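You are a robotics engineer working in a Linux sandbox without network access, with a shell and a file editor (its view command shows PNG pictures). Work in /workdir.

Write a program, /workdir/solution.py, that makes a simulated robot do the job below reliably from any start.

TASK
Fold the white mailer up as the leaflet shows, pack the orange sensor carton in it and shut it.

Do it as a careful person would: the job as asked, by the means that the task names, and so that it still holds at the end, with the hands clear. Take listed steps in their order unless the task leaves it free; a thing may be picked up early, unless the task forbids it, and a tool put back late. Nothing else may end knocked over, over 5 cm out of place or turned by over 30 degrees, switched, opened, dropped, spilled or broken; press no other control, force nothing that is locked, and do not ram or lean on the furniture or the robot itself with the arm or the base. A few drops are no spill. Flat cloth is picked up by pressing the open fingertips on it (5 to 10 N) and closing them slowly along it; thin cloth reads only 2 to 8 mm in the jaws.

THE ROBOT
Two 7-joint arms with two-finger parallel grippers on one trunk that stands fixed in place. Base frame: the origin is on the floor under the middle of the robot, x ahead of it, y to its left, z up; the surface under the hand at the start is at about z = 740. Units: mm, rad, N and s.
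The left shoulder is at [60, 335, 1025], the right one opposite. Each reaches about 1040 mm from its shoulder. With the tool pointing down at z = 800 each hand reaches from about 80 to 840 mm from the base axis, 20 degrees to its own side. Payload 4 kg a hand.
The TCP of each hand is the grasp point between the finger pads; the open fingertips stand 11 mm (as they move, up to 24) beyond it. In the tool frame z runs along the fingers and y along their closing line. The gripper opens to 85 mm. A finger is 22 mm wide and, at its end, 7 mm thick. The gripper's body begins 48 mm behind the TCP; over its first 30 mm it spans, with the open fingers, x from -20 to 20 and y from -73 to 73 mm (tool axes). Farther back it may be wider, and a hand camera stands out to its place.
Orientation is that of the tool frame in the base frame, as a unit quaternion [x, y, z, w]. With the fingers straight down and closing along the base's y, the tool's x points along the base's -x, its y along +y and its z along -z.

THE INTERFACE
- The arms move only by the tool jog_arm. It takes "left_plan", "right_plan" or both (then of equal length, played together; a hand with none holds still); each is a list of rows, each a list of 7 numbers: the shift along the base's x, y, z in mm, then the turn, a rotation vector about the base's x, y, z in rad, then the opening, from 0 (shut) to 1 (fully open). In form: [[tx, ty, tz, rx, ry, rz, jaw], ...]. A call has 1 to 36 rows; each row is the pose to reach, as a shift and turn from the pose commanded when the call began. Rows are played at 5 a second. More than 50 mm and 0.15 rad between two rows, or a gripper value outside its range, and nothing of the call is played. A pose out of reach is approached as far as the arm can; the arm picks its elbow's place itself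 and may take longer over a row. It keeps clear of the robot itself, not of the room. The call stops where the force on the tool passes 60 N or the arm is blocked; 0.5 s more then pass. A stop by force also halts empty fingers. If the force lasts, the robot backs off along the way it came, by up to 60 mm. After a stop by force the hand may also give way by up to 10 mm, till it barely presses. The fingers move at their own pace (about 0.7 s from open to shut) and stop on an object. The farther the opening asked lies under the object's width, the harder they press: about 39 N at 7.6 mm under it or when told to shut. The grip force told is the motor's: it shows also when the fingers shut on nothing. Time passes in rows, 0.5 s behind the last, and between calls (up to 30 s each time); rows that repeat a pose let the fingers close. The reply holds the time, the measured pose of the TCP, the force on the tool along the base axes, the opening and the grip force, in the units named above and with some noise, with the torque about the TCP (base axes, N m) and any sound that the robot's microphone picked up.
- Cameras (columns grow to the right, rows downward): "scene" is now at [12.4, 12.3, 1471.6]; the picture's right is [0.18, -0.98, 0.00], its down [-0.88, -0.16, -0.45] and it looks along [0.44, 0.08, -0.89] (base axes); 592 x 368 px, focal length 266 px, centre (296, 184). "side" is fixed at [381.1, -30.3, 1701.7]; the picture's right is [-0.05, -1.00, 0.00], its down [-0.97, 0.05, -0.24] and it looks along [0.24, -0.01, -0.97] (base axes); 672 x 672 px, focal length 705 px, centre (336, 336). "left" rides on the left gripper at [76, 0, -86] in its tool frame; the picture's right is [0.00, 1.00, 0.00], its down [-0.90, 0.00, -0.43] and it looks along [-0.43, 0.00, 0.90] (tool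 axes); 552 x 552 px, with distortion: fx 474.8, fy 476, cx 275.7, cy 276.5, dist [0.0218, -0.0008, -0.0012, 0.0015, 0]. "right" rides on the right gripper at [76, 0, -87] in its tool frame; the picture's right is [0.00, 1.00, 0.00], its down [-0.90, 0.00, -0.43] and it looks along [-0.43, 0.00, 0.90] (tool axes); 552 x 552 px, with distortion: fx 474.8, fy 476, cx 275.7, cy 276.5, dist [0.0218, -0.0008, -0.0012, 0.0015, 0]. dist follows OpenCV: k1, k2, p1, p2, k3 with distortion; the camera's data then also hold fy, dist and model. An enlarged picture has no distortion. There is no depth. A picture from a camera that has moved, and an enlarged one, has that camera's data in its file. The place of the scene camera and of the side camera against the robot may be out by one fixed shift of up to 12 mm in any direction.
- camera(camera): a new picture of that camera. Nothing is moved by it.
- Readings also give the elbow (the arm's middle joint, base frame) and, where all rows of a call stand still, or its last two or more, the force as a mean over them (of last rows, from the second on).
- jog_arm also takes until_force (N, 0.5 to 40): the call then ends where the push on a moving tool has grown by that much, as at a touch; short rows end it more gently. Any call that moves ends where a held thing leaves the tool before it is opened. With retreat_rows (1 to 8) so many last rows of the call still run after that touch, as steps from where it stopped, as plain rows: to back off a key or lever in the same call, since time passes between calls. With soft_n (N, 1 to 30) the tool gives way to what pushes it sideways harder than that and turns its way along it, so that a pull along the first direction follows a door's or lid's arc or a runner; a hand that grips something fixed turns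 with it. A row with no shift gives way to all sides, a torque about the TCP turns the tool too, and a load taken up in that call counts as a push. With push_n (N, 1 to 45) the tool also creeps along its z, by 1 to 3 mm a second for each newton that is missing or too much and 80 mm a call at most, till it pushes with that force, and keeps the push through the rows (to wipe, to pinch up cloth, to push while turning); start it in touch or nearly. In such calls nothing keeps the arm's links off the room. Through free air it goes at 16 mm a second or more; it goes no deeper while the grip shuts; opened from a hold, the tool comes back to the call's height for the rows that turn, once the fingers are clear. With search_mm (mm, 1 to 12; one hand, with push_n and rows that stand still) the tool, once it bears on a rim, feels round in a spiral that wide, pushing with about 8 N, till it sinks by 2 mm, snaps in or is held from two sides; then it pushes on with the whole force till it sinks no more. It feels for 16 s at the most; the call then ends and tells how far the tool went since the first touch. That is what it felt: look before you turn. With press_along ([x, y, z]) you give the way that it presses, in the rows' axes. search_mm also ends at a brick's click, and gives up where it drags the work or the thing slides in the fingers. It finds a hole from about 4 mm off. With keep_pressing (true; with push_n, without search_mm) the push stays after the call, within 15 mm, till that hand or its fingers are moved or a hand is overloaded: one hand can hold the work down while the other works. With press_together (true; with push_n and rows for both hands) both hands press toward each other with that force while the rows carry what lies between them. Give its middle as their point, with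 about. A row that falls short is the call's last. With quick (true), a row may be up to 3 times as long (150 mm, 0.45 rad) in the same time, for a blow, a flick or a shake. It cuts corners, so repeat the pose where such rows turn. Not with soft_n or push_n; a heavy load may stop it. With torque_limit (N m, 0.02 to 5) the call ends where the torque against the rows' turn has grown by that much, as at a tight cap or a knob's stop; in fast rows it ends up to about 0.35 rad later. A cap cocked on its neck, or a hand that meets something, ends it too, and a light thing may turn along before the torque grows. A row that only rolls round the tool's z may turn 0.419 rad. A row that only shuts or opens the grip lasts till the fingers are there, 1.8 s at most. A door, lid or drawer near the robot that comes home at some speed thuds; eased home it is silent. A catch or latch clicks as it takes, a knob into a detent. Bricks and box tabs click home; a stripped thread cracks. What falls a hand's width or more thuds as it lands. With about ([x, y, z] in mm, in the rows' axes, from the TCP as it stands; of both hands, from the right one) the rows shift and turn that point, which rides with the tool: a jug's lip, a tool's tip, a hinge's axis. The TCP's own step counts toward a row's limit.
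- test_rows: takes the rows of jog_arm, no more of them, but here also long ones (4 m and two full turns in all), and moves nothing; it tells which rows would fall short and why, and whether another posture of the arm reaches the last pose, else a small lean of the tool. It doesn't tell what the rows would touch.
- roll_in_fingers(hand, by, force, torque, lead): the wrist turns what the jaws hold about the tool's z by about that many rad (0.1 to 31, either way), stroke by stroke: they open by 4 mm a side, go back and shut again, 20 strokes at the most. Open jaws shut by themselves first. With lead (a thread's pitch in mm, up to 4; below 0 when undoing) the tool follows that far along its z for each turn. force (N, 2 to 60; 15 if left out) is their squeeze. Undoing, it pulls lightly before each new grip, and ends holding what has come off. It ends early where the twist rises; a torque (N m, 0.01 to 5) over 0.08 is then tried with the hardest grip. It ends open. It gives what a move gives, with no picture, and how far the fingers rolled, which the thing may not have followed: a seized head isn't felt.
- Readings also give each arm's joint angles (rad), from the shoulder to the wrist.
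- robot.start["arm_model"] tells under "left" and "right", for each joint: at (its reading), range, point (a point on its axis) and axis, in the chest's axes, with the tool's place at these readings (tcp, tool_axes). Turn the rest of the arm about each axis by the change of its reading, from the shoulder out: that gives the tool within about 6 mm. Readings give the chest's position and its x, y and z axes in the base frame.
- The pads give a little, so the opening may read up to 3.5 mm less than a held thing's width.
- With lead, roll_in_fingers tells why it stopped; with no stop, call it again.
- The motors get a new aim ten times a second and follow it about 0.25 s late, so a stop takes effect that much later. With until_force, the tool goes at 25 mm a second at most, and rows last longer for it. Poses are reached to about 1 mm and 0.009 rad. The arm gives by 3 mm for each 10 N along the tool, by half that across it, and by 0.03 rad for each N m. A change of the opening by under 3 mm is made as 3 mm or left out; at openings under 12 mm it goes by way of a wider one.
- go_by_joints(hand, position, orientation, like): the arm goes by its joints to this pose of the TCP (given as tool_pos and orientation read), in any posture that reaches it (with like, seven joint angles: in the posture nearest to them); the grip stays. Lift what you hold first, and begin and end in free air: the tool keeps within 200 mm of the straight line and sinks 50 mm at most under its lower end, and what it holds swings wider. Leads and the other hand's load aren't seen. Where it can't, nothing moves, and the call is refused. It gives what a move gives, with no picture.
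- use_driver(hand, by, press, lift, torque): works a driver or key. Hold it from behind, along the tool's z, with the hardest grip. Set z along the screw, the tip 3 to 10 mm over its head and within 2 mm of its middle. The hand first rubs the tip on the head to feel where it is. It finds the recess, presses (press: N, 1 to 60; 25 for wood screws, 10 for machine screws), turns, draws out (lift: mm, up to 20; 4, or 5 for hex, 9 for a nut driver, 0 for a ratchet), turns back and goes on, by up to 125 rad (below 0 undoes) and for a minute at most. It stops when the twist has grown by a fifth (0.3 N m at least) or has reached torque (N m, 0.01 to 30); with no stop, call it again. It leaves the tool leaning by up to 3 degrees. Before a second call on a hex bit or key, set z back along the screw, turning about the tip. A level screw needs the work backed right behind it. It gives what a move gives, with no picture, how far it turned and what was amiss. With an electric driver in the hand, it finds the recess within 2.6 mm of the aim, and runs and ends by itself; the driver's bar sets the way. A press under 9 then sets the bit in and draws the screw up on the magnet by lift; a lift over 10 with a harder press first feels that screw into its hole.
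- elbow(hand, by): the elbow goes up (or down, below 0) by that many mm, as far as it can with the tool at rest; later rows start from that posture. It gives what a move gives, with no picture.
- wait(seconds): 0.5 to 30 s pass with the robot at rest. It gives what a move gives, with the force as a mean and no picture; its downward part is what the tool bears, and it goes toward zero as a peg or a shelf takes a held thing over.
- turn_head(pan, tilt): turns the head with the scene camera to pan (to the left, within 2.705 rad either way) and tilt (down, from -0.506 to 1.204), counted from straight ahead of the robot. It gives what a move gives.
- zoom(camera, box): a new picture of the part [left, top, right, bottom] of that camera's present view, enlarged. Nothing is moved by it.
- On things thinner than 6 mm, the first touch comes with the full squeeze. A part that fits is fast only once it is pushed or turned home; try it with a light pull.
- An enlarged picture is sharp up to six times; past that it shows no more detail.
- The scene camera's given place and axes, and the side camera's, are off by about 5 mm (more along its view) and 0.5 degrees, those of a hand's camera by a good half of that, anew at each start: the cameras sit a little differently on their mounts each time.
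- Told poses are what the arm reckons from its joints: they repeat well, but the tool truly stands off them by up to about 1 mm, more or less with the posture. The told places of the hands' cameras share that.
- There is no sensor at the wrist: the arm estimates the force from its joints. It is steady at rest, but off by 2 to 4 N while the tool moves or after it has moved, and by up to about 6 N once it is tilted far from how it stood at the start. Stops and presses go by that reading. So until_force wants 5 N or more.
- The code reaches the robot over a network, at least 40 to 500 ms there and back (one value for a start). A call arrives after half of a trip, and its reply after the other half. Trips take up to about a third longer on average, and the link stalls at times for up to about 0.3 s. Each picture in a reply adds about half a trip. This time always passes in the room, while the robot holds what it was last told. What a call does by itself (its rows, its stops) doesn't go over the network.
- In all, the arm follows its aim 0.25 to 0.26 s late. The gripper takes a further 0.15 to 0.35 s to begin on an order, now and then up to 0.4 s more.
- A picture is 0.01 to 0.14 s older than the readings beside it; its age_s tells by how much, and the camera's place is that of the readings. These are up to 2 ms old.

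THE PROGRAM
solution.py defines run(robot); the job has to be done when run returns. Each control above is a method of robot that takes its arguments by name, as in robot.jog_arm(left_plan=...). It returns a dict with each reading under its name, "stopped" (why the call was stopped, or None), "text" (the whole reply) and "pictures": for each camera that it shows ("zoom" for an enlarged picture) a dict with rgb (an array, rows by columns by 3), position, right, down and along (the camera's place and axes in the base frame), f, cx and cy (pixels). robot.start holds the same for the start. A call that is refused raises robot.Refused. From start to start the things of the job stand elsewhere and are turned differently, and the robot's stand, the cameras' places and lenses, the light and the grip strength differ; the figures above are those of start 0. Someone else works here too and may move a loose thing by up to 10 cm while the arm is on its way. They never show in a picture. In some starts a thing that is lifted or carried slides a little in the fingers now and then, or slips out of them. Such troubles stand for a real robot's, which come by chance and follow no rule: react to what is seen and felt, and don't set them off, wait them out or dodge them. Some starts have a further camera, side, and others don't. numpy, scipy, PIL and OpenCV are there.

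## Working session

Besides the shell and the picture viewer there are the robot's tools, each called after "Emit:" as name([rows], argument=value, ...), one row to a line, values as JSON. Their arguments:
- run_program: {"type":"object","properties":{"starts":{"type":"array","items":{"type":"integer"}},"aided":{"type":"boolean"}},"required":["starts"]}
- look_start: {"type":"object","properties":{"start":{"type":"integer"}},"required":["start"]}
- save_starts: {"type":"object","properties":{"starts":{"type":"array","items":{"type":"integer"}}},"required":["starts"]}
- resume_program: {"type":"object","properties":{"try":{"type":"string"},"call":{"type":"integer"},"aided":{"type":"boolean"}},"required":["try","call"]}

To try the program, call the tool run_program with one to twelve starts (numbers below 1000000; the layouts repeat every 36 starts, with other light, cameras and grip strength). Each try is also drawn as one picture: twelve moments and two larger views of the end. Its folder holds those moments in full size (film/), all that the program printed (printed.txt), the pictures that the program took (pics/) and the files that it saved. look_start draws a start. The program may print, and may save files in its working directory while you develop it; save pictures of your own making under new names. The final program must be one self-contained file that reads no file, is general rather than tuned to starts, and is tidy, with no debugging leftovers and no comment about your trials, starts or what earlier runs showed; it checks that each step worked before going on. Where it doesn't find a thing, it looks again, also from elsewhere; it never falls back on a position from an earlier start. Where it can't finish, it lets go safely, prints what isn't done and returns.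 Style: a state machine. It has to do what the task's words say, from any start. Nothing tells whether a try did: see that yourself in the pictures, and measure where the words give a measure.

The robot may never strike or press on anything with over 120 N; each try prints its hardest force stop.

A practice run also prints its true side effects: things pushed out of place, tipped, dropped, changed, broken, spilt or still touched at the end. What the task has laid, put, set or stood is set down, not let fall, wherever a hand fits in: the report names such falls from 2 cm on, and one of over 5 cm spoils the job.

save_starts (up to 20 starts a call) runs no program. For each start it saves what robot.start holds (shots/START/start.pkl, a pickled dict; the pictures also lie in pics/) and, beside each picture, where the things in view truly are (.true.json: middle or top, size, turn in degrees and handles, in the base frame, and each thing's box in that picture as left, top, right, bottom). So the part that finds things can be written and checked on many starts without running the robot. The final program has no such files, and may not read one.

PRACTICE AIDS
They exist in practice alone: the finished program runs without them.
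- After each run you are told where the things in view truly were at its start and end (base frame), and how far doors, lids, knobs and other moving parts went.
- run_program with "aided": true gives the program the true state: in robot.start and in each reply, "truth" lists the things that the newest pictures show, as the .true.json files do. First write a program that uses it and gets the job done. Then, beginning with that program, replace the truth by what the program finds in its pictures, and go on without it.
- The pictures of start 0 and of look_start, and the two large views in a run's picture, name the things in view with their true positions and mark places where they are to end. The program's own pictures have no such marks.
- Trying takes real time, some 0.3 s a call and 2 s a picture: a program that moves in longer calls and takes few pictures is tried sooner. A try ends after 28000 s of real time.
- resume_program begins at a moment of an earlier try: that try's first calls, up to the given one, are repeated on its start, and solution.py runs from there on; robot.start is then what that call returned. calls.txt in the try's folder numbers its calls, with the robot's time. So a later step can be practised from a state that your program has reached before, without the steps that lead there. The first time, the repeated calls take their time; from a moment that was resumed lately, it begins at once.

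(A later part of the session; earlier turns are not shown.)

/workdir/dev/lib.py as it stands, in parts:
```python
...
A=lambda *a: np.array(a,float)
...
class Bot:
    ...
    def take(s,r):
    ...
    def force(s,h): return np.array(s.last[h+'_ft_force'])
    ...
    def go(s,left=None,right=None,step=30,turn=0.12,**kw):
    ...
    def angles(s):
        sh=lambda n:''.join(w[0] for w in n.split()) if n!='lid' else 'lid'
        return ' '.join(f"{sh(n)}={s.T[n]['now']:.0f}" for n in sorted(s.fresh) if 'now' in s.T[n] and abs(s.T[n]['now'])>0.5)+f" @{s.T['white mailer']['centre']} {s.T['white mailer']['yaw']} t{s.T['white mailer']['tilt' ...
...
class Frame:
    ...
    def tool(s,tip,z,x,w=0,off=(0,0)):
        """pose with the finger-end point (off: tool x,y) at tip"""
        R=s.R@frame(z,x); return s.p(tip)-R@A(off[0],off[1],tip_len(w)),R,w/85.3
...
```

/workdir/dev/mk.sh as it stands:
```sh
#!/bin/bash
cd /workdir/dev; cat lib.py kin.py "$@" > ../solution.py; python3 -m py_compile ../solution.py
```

View /workdir/pics/m.png

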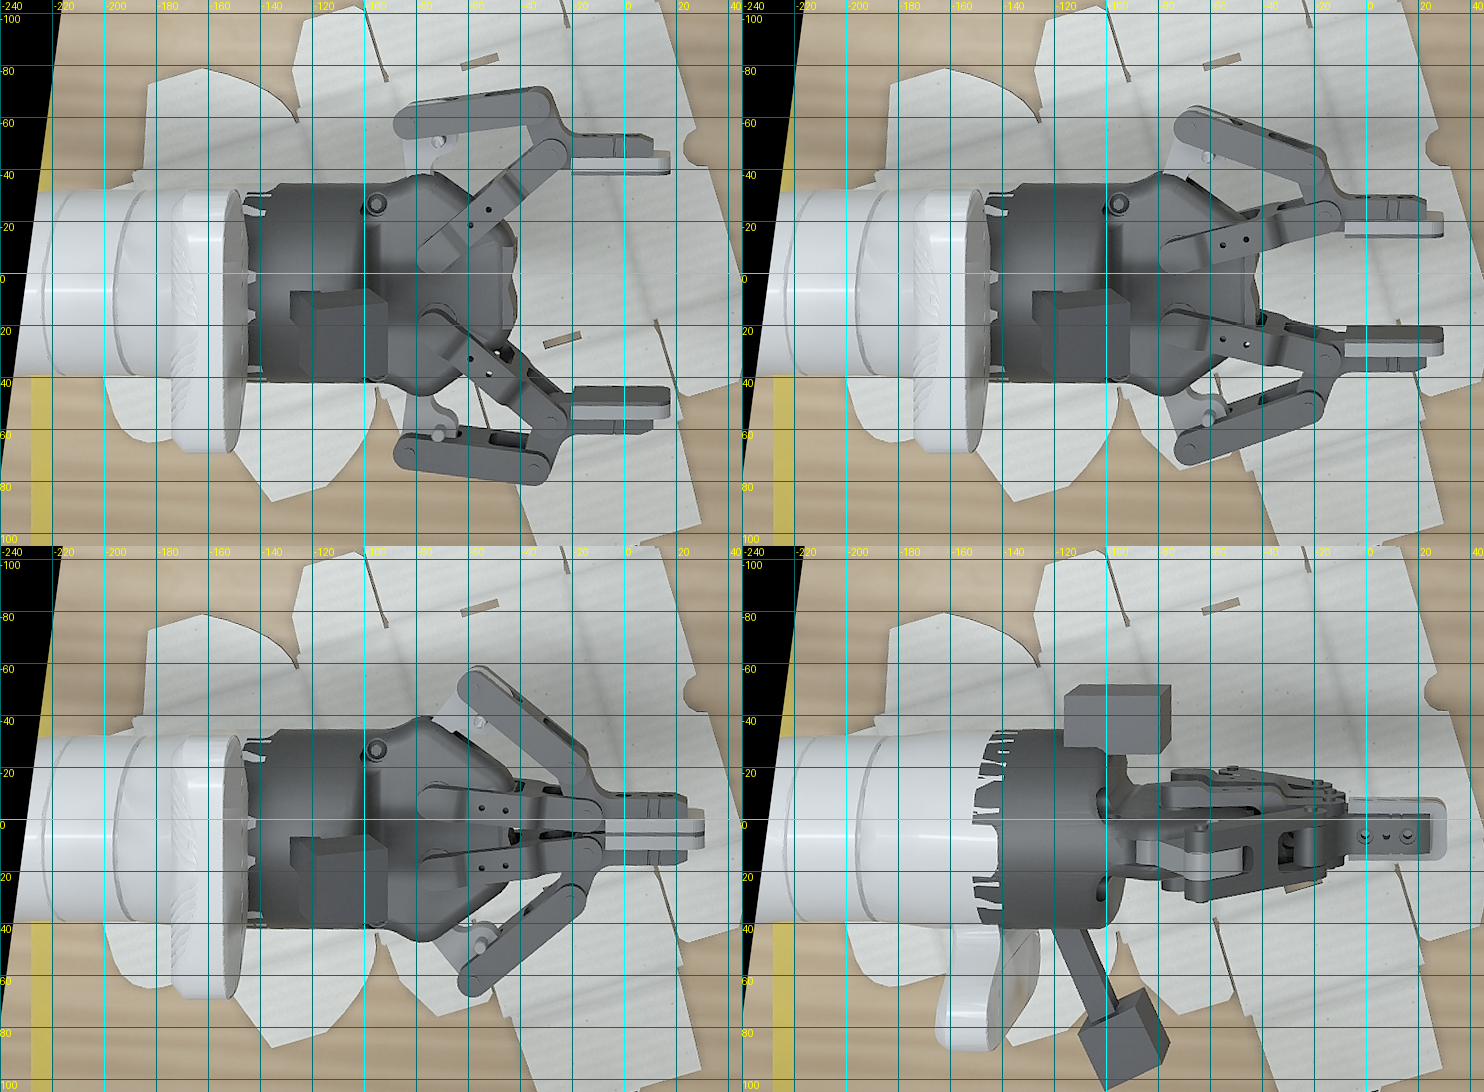

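```bash
cd /workdir
cat > dev/e2.py <<'EOF'
def run(robot):
    b=Bot(robot); M=Frame(544,-116.4,rad(-163.7))
    b.cmd['right']=M.tool((0,35,-3),A(0,-0.64,-0.77),(0,1,0),60,(11,0))[:2]
    L=lambda y,z:M.tool((0,y,z),A(0,0,-1),(0,-1,0),30,(11,0))
    b.go(left=[L(-110,70),L(-50,70),L(-50,42)],step=15)
    for a in(60,45,30,15):
        pts=[L(-51.5-42*np.cos(rad(k))+1.5*np.sin(rad(k)),1.5+42*np.sin(rad(k))+1.5*np.cos(rad(k))) for k in np.linspace(85,a,5)]
        b.go(left=pts,step=10); b.take(robot.wait(seconds=2)); print(a,M.R.T@b.force('left'),b.angles())
        b.go(left=pts[::-1],step=10); print('  rel',b.angles())
    b.go(left=[L(-50,150),L(-250,200)],right=[M.tool((0,35,30),A(0,-0.64,-0.77),(0,1,0),60,(11,0))])
    H=lambda z,a=0,dx=0:M.tool((dx,10,z),A(0,0,-1),(np.sin(a),np.cos(a),0),80)
    b.go(right=[H(20),H(0)],step=10); print(b.force('right'),b.angles())
    b.go(right=[H(0,0,-30)],step=5); print(b.force('right'),b.angles())
    b.go(right=[H(0,0.5,-30)],step=5,turn=0.05); print(b.force('right'),b.last['right_ft_torque'],b.angles())
EOF
dev/mk.sh e2.py
```

```text
(no output)
```

Emit:
resume_program(try="runs/012_start0", call=35, aided=true)

```text
start 0: the program ran to its end; ended at 163 s after 18 calls; force stops 0; side effects: mailer is still touched; picture: runs/014_start0/film.png
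truly, at the start (base frame, mm): white mailer middle [540.0, -113.0, 741.0], turned -163.0 degrees; orange sensor carton middle [610.0, 83.0, 754.0], turned -105.0 degrees; white mailer inside top [541.0, -116.0, 743.0], turned -163.0 degrees; white mailer left front ear middle [621.0, -8.0, 741.0], turned to -0.0 degrees (shut 90.0, open 0.0); white mailer front wall middle [518.0, -37.0, 741.0], turned to 0.0 degrees (shut 90.0, open 0.0); white mailer right lid wing middle [492.0, -291.0, 741.0], turned to 0.0 degrees (shut 90.0, open 0.0); white mailer right back ear middle [460.0, -218.0, 741.0], turned to 0.0 degrees (shut 90.0, open 0.0); white mailer lid middle [585.0, -263.0, 741.0], turned to -0.0 degrees (shut 90.0, open 0.0); white mailer back wall middle [563.0, -188.0, 741.0], turned to -0.0 degrees (shut 90.0, open 0.0); white mailer right outer wall middle [429.0, -146.0, 741.0], turned to -0.0 degrees (shut 90.0, open 0.0); white mailer right front ear middle [415.0, -69.0, 741.0], turned to -0.0 degrees (shut 90.0, open 0.0); white mailer right wall top middle [399.0, -155.0, 741.0], turned to -0.0 degrees (shut 90.0, open 0.0); white mailer tuck flap middle [606.0, -333.0, 741.0], turned to -0.0 degrees (shut 90.0, open 0.0); white mailer right inner wall middle [371.0, -163.0, 741.0], turned to -0.0 degrees (shut 90.0, open 0.0); white mailer left outer wall middle [651.0, -79.0, 741.0], turned to -0.0 degrees (shut 90.0, open 0.0); white mailer left wall top middle [681.0, -71.0, 741.0], turned to -0.0 degrees (shut 90.0, open 0.0)
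truly, at the end (base frame, mm): white mailer middle [561.0, -108.0, 741.0], turned -165.0 degrees; orange sensor carton middle [610.0, 83.0, 754.0], turned -105.0 degrees; white mailer inside top [562.0, -112.0, 743.0], turned -165.0 degrees; white mailer back wall middle [581.0, -185.0, 741.0], turned to 0.0 degrees (shut 90.0, open 0.0); white mailer front wall middle [542.0, -38.0, 759.0], turned to 38.9 degrees (shut 90.0, open 0.0); white mailer left outer wall middle [673.0, -79.0, 742.0], turned to 0.0 degrees (shut 90.0, open 0.0); white mailer left back ear middle [684.0, -156.0, 742.0], turned to 0.1 degrees (shut 90.0, open 0.0); white mailer right outer wall middle [449.0, -138.0, 742.0], turned to 0.4 degrees (shut 90.0, open 0.0); white mailer left front ear middle [646.0, -11.0, 758.0], turned to -1.0 degrees (shut 90.0, open 0.0); white mailer right back ear middle [477.0, -211.0, 742.0], turned to 0.1 degrees (shut 90.0, open 0.0); white mailer left wall top middle [703.0, -71.0, 742.0], turned to -0.0 degrees (shut 90.0, open 0.0); white mailer lid middle [601.0, -260.0, 742.0], turned to -0.0 degrees (shut 90.0, open 0.0); white mailer right front ear middle [439.0, -66.0, 758.0], turned to -1.0 degrees (shut 90.0, open 0.0); white mailer right wall top middle [419.0, -146.0, 742.0], turned to -0.0 degrees (shut 90.0, open 0.0); white mailer left lid wing middle [694.0, -235.0, 742.0], turned to 0.0 degrees (shut 90.0, open 0.0); white mailer left inner wall middle [732.0, -63.0, 742.0], turned to -0.0 degrees (shut 90.0, open 0.0)
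truly, parts that move: white mailer left front ear turns from 90 (shut) to 0 (open) degrees: -0 at the start, -4.5 to -0 on the way, -1 at the end; white mailer front wall turns from 90 (shut) to 0 (open) degrees: 0 at the start, 0 to 136.8 on the way, 38.9 at the end; white mailer right lid wing turns from 90 (shut) to 0 (open) degrees: 0 at the start, 0 to 0 on the way, -0 at the end; white mailer right back ear turns from 90 (shut) to 0 (open) degrees: 0 at the start, 0 to 0.1 on the way, 0.1 at the end; white mailer lid turns from 90 (shut) to 0 (open) degrees: -0 at the start, -0 to -0 on the way, -0 at the end; white mailer back wall turns from 90 (shut) to 0 (open) degrees: -0 at the start, -0 to -0 on the way, 0 at the end; white mailer right outer wall turns from 90 (shut) to 0 (open) degrees: -0 at the start, -0 to 0.5 on the way, 0.4 at the end; white mailer right front ear turns from 90 (shut) to 0 (open) degrees: -0 at the start, -4.5 to 0.1 on the way, -1 at the end
60 [-0.6 -1.   1.9] fw=63 lfe=-1 rfe=-1 @[544.0, -116.0, 741.0] -164.0 t0
  rel fw=65 lfe=-1 rfe=-1 @[544.0, -116.0, 741.0] -164.0 t0
45 [-1.   0.3  1.1] fw=47 lfe=-1 rfe=-1 @[544.0, -116.0, 741.0] -164.0 t0
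  rel fw=65 lfe=-1 rfe=-1 @[544.0, -116.0, 741.0] -164.0 t0
30 [-0.6 -0.3  1.2] fw=32 lfe=-1 rfe=-1 @[544.0, -116.0, 741.0] -164.0 t0
  rel fw=54 lfe=-1 rfe=-1 @[544.0, -116.0, 741.0] -164.0 t0
15 [0.1 0.8 1.6] fw=16 lfe=-1 rfe=-1 @[544.0, -116.0, 741.0] -164.0 t0
  rel fw=38 lfe=-1 rfe=-1 @[544.0, -116.0, 741.0] -164.0 t0
  (left the tool) 3 11
[-0.4 -1.3  6.1] fw=38 lfe=-1 rfe=-1 @[544.0, -116.0, 741.0] -164.0 t0
[-3.8 -1.5  6.9] fw=39 lfe=-1 rfe=-1 @[561.0, -111.0, 741.0] -164.0 t0
[ 0.7 -1.5  6.1] [0.27, -0.05, -0.21] fw=39 lfe=-1 rfe=-1 @[561.0, -108.0, 741.0] -165.0 t0
```

```bash
tail -5 /workdir/runs/012_start0/calls.txt
```

```text
32 106.5 s jog_arm
33 109.4 s jog_arm
34 120.0 s wait
35 123.1 s jog_arm
36 143.7 s wait
```

```bash
cd /workdir && ls -la . dev runs && cat dev/lib.py
```

```text
.:
total 76
drwxr-xr-x  8 agent agent 4096 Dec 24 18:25 .
drwxr-xr-x 22 root  root  4096 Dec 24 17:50 ..
drwxr-xr-x  2 agent agent 4096 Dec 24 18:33 __pycache__
drwxr-xr-x  2 agent agent 4096 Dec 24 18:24 dev
-rw-r--r--  1 agent agent  836 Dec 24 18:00 geo.py
-rw-r--r--  1 agent agent  795 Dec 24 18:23 lay.py
-rw-r--r--  1 agent agent  947 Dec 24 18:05 mont.py
drwxr-xr-x  2 agent agent 4096 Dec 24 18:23 pics
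-rw-r--r--  1 agent agent  970 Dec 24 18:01 rect.py
drwxr-xr-x 14 agent agent 4096 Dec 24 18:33 runs
drwxr-xr-x 38 agent agent 4096 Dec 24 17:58 shots
-rw-r--r--  1 agent agent 8647 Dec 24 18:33 solution.py
drwxr-xr-x  3 agent agent 4096 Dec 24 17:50 start0
-rw-r--r--  1 agent agent  526 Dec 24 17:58 summ.py
-rw-r--r--  1 agent agent  542 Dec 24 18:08 t1.py
-rw-r--r--  1 agent agent 1001 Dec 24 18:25 t2.py

dev:
total 36
drwxr-xr-x 2 agent agent 4096 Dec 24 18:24 .
drwxr-xr-x 8 agent agent 4096 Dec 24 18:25 ..
-rw-r--r-- 1 agent agent  950 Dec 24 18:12 e1.py
-rw-r--r-- 1 agent agent 1021 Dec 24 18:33 e2.py
-rw-r--r-- 1 agent agent  454 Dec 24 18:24 e3.py
-rw-r--r-- 1 agent agent 2190 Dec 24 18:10 kin.py
-rw-r--r-- 1 agent agent 5436 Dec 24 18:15 lib.py
-rwxr-xr-x 1 agent agent  107 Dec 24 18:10 mk.sh

runs:
total 56
drwxr-xr-x 14 agent agent 4096 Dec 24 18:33 .
drwxr-xr-x  8 agent agent 4096 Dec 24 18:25 ..
drwxr-xr-x  4 agent agent 4096 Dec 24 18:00 003_start0
drwxr-xr-x  4 agent agent 4096 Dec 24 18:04 004_start0
drwxr-xr-x  4 agent agent 4096 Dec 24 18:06 005_start0
drwxr-xr-x  4 agent agent 4096 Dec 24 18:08 006_start0
drwxr-xr-x  4 agent agent 4096 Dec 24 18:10 007_start0
drwxr-xr-x  4 agent agent 4096 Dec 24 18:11 008_start0
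drwxr-xr-x  4 agent agent 4096 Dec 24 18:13 009_start0
drwxr-xr-x  4 agent agent 4096 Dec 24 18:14 010_start0
drwxr-xr-x  4 agent agent 4096 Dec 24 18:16 011_start0
drwxr-xr-x  4 agent agent 4096 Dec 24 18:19 012_start0
drwxr-xr-x  4 agent agent 4096 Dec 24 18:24 013_start0
drwxr-xr-x  3 agent agent 4096 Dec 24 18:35 014_start0
import numpy as np, cv2, re
from scipy.spatial.transform import Rotation as Rot
from numpy import radians as rad, degrees as deg
A=lambda *a: np.array(a,float)
def unit(v): v=np.asarray(v,float); return v/np.linalg.norm(v)
def rv(v): return Rot.from_rotvec(v).as_matrix()
def Rz(a): return rv([0,0,a])
def logR(R): return Rot.from_matrix(R).as_rotvec()
def tip_len(w): return 11+np.sqrt(57.5**2-(37-(85.3-w)/2)**2)-44
def frame(z,x):
    z=unit(z); x=np.asarray(x,float); x=unit(x-z*(x@z)); return np.stack([x,np.cross(z,x),z],1)
class Bot:
    def __init__(s,robot):
        s.r=robot; s.last=robot.start; s.cmd={}; s.jaw={}; s.T={}; s.cams={}
        for h in('left','right'):
            s.cmd[h]=s.meas(h); s.jaw[h]=min(1,s.last[h+'_gripper_width']/85.3)
        s.take(robot.start)
    def take(s,r):
        if 'left_tool_pos' in r: s.last=r
        s.cams.update({c:k for c,k in r.get('pictures',{}).items() if c in('scene','side')})
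        t=r.get('truth')
        if t:
            if isinstance(t,dict): t=t.get('things',[])
            s.fresh=[x['name'].replace('white mailer ','') for x in t]
            for x in t: s.T[x['name'].replace('white mailer ','')]=x
        return r
    def meas(s,h): return np.array(s.last[h+'_tool_pos'],float),Rot.from_quat(s.last[h+'_orientation']).as_matrix()
    def force(s,h): return np.array(s.last[h+'_ft_force'])
    def path(s,h,way,step,turn):
        p,R=s.cmd[h]; j=s.jaw[h]; segs=[]
        for w in way:
            if w is None: w=(p,R,j)
            q,Q,k=w; k=j if k is None else k
            n=max(1,int(np.ceil(max(np.linalg.norm(q-p)/step,np.linalg.norm(logR(Q@R.T))/turn)-1e-6)))
            segs.append((p,R,j,q,Q,k,n)); p,R,j=q,Q,k
        return segs
    def go(s,left=None,right=None,step=30,turn=0.12,**kw):
        W={h:w for h,w in(('left',left),('right',right)) if w}
        m=max(len(w) for w in W.values())
        S={h:s.path(h,list(w)+[None]*(m-len(w)),step,turn) for h,w in W.items()}
        rows={h:[] for h in W}
        for i in range(m):
            n=max(S[h][i][6] for h in W)
            for h in W:
                p,R,j,q,Q,k,_=S[h][i]; d=logR(Q@R.T)
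                for t in np.arange(1,n+1)/n: rows[h].append((p+(q-p)*t,rv(d*t)@R,k))
        N=len(next(iter(rows.values()))); i=0
        while i<N:
            e=min(N,i+36)
            for h in W:
                for k in range(i,e):
                    if np.linalg.norm(logR(rows[h][k][1]@s.cmd[h][1].T))>2.9: e=k; break
            plan={h+'_plan':[[*map(float,p-s.cmd[h][0]),*map(float,logR(R@s.cmd[h][1].T)),float(k)] for p,R,k in rows[h][i:e]] for h in W}
            r=s.take(s.r.jog_arm(**plan,**kw))
            if r['stopped']:
                m=re.search(r'row (\d+)',r['stopped']); k=min(e-1,i+int(m.group(1))-1) if m else e-1
                for h in W:
                    a,Ra=s.cmd[h] if k==i else rows[h][k-1][:2]; c,Rc=rows[h][k][:2]; p,R=s.meas(h)
                    t=np.clip((p-a)@(c-a)/max((c-a)@(c-a),1e-6),-3,1)
                    s.cmd[h]=(a+(c-a)*t,rv(logR(Rc@Ra.T)*max(t,0))@Ra); s.jaw[h]=rows[h][k][2]
                if 'held thing left' in r['stopped']: print('  (left the tool)',k,N); i=k; continue
                print('  STOP',r['stopped'][:90]); return r
            for h in W: s.cmd[h]=rows[h][e-1][:2]; s.jaw[h]=rows[h][e-1][2]
            if 'push_n' in kw or 'soft_n' in kw:
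                for h in W: s.cmd[h]=s.meas(h)
            extra=[l for l in r['text'].split('\n') if not l.startswith(('clock','left_','right_','chest','head','left joints','right joints'))]
            if extra: print('  NOTE',extra)
            if any('out of reach' in l or 'short by' in l for l in extra): raise RuntimeError('short')
            i=e
        return r
    def err(s,h):
        p,R=s.meas(h); return np.round(p-s.cmd[h][0],1),np.round(deg(logR(R@s.cmd[h][1].T)),1)
    def pic(s,c): return s.take(s.r.camera(camera=c))['pictures'][c]
    def look(s,c,P,half):
        """zoom on the point P"""
        k=s.cams.get(c)
        if k is None: k=s.pic(c)
        u,v=proj(k,np.asarray(P,float)); d=(P-k['position'])@np.array(k['along']); r=half*k['f']/d
        H,W=k['rgb'].shape[:2]; ry=r*H/W
        return s.take(s.r.zoom(camera=c,box=[int(max(0,u-r)),int(max(0,v-ry)),int(min(W,u+r)),int(min(H,v+ry))]))['pictures']['zoom']
    def angles(s):
        sh=lambda n:''.join(w[0] for w in n.split()) if n!='lid' else 'lid'
        return ' '.join(f"{sh(n)}={s.T[n]['now']:.0f}" for n in sorted(s.fresh) if 'now' in s.T[n] and abs(s.T[n]['now'])>0.5)+f" @{s.T['white mailer']['centre']} {s.T['white mailer']['yaw']} t{s.T['white mailer']['tilt']}"
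def proj(c,P):
    d=P-np.array(c['position']); z=d@np.array(c['along'])
    x=d@np.array(c['right'])/z; y=d@np.array(c['down'])/z
    if 'dist' in c:
        k1,k2,p1,p2,k3=c['dist']; r2=x*x+y*y; f=1+k1*r2+k2*r2*r2+k3*r2**3
        x,y=x*f+2*p1*x*y+p2*(r2+2*x*x), y*f+p1*(r2+2*y*y)+2*p2*x*y
    return x*c['f']+c['cx'], y*c.get('fy',c['f'])+c['cy']
class Frame:
    def __init__(s,x,y,yaw,z=740.): s.o=A(x,y,z); s.yaw=yaw; s.R=Rz(yaw)
    def p(s,*a): return s.o+s.R@np.array(a if len(a)>1 else a[0],float)
    def inv(s,P): return s.R.T@(np.asarray(P)-s.o)
    def tool(s,tip,z,x,w=0,off=(0,0)):
        """pose with the finger-end point (off: tool x,y) at tip"""
        R=s.R@frame(z,x); return s.p(tip)-R@A(off[0],off[1],tip_len(w)),R,w/85.3
np.set_printoptions(precision=1,suppress=True,linewidth=150)
```

```bash
cd /workdir && cat dev/kin.py && cat dev/mk.sh && cat mont.py && cat rect.py && ls dev
```

```text
def skew(a): return np.array([[0,-a[2],a[1]],[a[2],0,-a[0]],[-a[1],a[0],0]])
class Chain:
    def __init__(s,m,chest=(0,0,1024.9)):
        s.q0=np.array(m['at']); s.lim=np.array(m['range']); s.pt=np.array(m['point'])+chest
        s.ax=np.array([unit(a) for a in m['axis']]); s.tcp=np.array(m['tcp'])+chest
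        u,_,v=np.linalg.svd(np.array(m['tool_axes']).T); s.R0=u@v
        s.K=[skew(a) for a in s.ax]; s.K2=[k@k for k in s.K]
    def fk(s,q):
        R=np.eye(3); t=np.zeros(3); P=np.empty((7,3)); X=np.empty((7,3)); d=q-s.q0
        for i in range(7):
            P[i]=R@s.pt[i]+t; X[i]=R@s.ax[i]
            R=R@(np.eye(3)+np.sin(d[i])*s.K[i]+(1-np.cos(d[i]))*s.K2[i]); t=P[i]-R@s.pt[i]
        return R@s.tcp+t,R@s.R0,P,X
    def ik(s,p,R,q,n=60,pull=0.1):
        q=np.array(q,float); mid=s.lim.mean(1); half=(s.lim[:,1]-s.lim[:,0])/2
        for i in range(n):
            a,B,P,X=s.fk(q); e=np.r_[(p-a)/300,cv2.Rodrigues(R@B.T)[0].ravel()]
            if np.abs(e).max()<1e-3 and (i>8 or not pull): break
            J=np.r_[np.cross(X,a-P).T/300,X.T]; Ji=J.T@np.linalg.inv(J@J.T+1e-3*np.eye(6))
            g=-((q-mid)/half)**7*pull
            dq=Ji@e+(np.eye(7)-Ji@J)@g; dq*=min(1,0.4/np.abs(dq).max())
            q=np.clip(q+dq,s.lim[:,0],s.lim[:,1])
        return q,np.abs(e).max()<5e-3
    def margin(s,q): return np.minimum(q-s.lim[:,0],s.lim[:,1]-q)
def solve(C,p,R,q):
    """posture near q's elbow, with the wrist roll in range"""
    best=None
    for j7 in(q[6],0,-1.8,1.8):
        g=np.array(q,float); g[6]=j7; s,ok=C.ik(p,R,g,n=80)
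        if ok:
            c=np.abs(s-q)[:6].sum()*0.3-min(C.margin(s).min(),0.4)*5
            if best is None or c<best[0]: best=(c,s)
    return None if best is None else best[1]
def route(b,h,w,n=8):
    C=b.C[h]; q=np.array(b.last[h+'_joint angles']); s=solve(C,w[0],w[1],q)
    if s is None: raise RuntimeError(f'no ik {h} {w[0]}')
    p=b.cmd[h][0]
    return [(p+(w[0]-p)*t,C.fk(q+(s-q)*t)[1],w[2]) for t in np.arange(1,n)/n]+[w]
def travel(b,**W):
    if not hasattr(b,'C'): b.C={h:Chain(b.r.start['arm_model'][h]) for h in('left','right')}
    return b.go(**{h:route(b,h,w) for h,w in W.items()},step=45,turn=0.145)
#!/bin/bash
cd /workdir/dev; cat lib.py kin.py "$@" > ../solution.py; python3 -m py_compile ../solution.py
import sys,glob
from PIL import Image,ImageDraw
run=sys.argv[1]; 
d=sorted(glob.glob(f'runs/{run}*'))[-1] if not run.startswith('runs') else run
fs=[f for f in sorted(glob.glob(d+'/pics/*.png')) if '/000_' not in f]
sel=sys.argv[2] if len(sys.argv)>2 else ':'
fs=eval(f'fs[{sel}]') if ':' in sel else [fs[int(i)] for i in sel.split(',')]
w=int(sys.argv[3]) if len(sys.argv)>3 else 592
cols=int(sys.argv[4]) if len(sys.argv)>4 else min(len(fs),max(1,1800//w))
ims=[Image.open(f).convert('RGB') for f in fs]; ims=[i.resize((w,int(i.size[1]*w/i.size[0])),Image.LANCZOS) for i in ims]
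rows=[ims[i:i+cols] for i in range(0,len(ims),cols)]
H=[max(i.size[1] for i in r) for r in rows]
W=Image.new('RGB',(w*cols,sum(H))); k=0
for j,r in enumerate(rows):
    for i,im in enumerate(r):
        ImageDraw.Draw(im).text((3,3),fs[k].split('/')[-1][:-4],fill=(255,255,0)); k+=1
        W.paste(im,(w*i,sum(H[:j])))
W.save('pics/m.png'); print(d,len(fs),W.size)
import json,numpy as np,cv2
from PIL import Image
def load(p):
    c=json.load(open(p+'.json')); c['rgb']=np.array(Image.open(p+'.png').convert('RGB')); return c
def proj(c,P):
    d=P-np.array(c['position']); z=d@np.array(c['along'])
    x=d@np.array(c['right'])/z; y=d@np.array(c['down'])/z
    if 'dist' in c:
        k1,k2,p1,p2,k3=c['dist']; r2=x*x+y*y; f=1+k1*r2+k2*r2*r2+k3*r2**3
        x,y=x*f+2*p1*x*y+p2*(r2+2*x*x), y*f+p1*(r2+2*y*y)+2*p2*x*y
    return x*c['f']+c['cx'], y*c.get('fy',c['f'])+c['cy']
if __name__=='__main__':
    c=load('runs/003_start0/pics/012_zoom')
    a=np.radians(-163.3); R=np.array([[np.cos(a),-np.sin(a),0],[np.sin(a),np.cos(a),0],[0,0,1]])
    k=3
    xs=np.arange(-230,230,1/k); ys=np.arange(280,-130,-1/k)
    X,Y=np.meshgrid(xs,ys)
    P=np.stack([X,Y,0*X+2],-1)@R.T+np.array([540,-113,741])
    u,v=proj(c,P)
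    im=cv2.remap(c['rgb'],u.astype('f4'),v.astype('f4'),cv2.INTER_CUBIC)
    Image.fromarray(im).save('pics/rect.png')
e1.py
e2.py
e3.py
kin.py
lib.py
mk.sh
```

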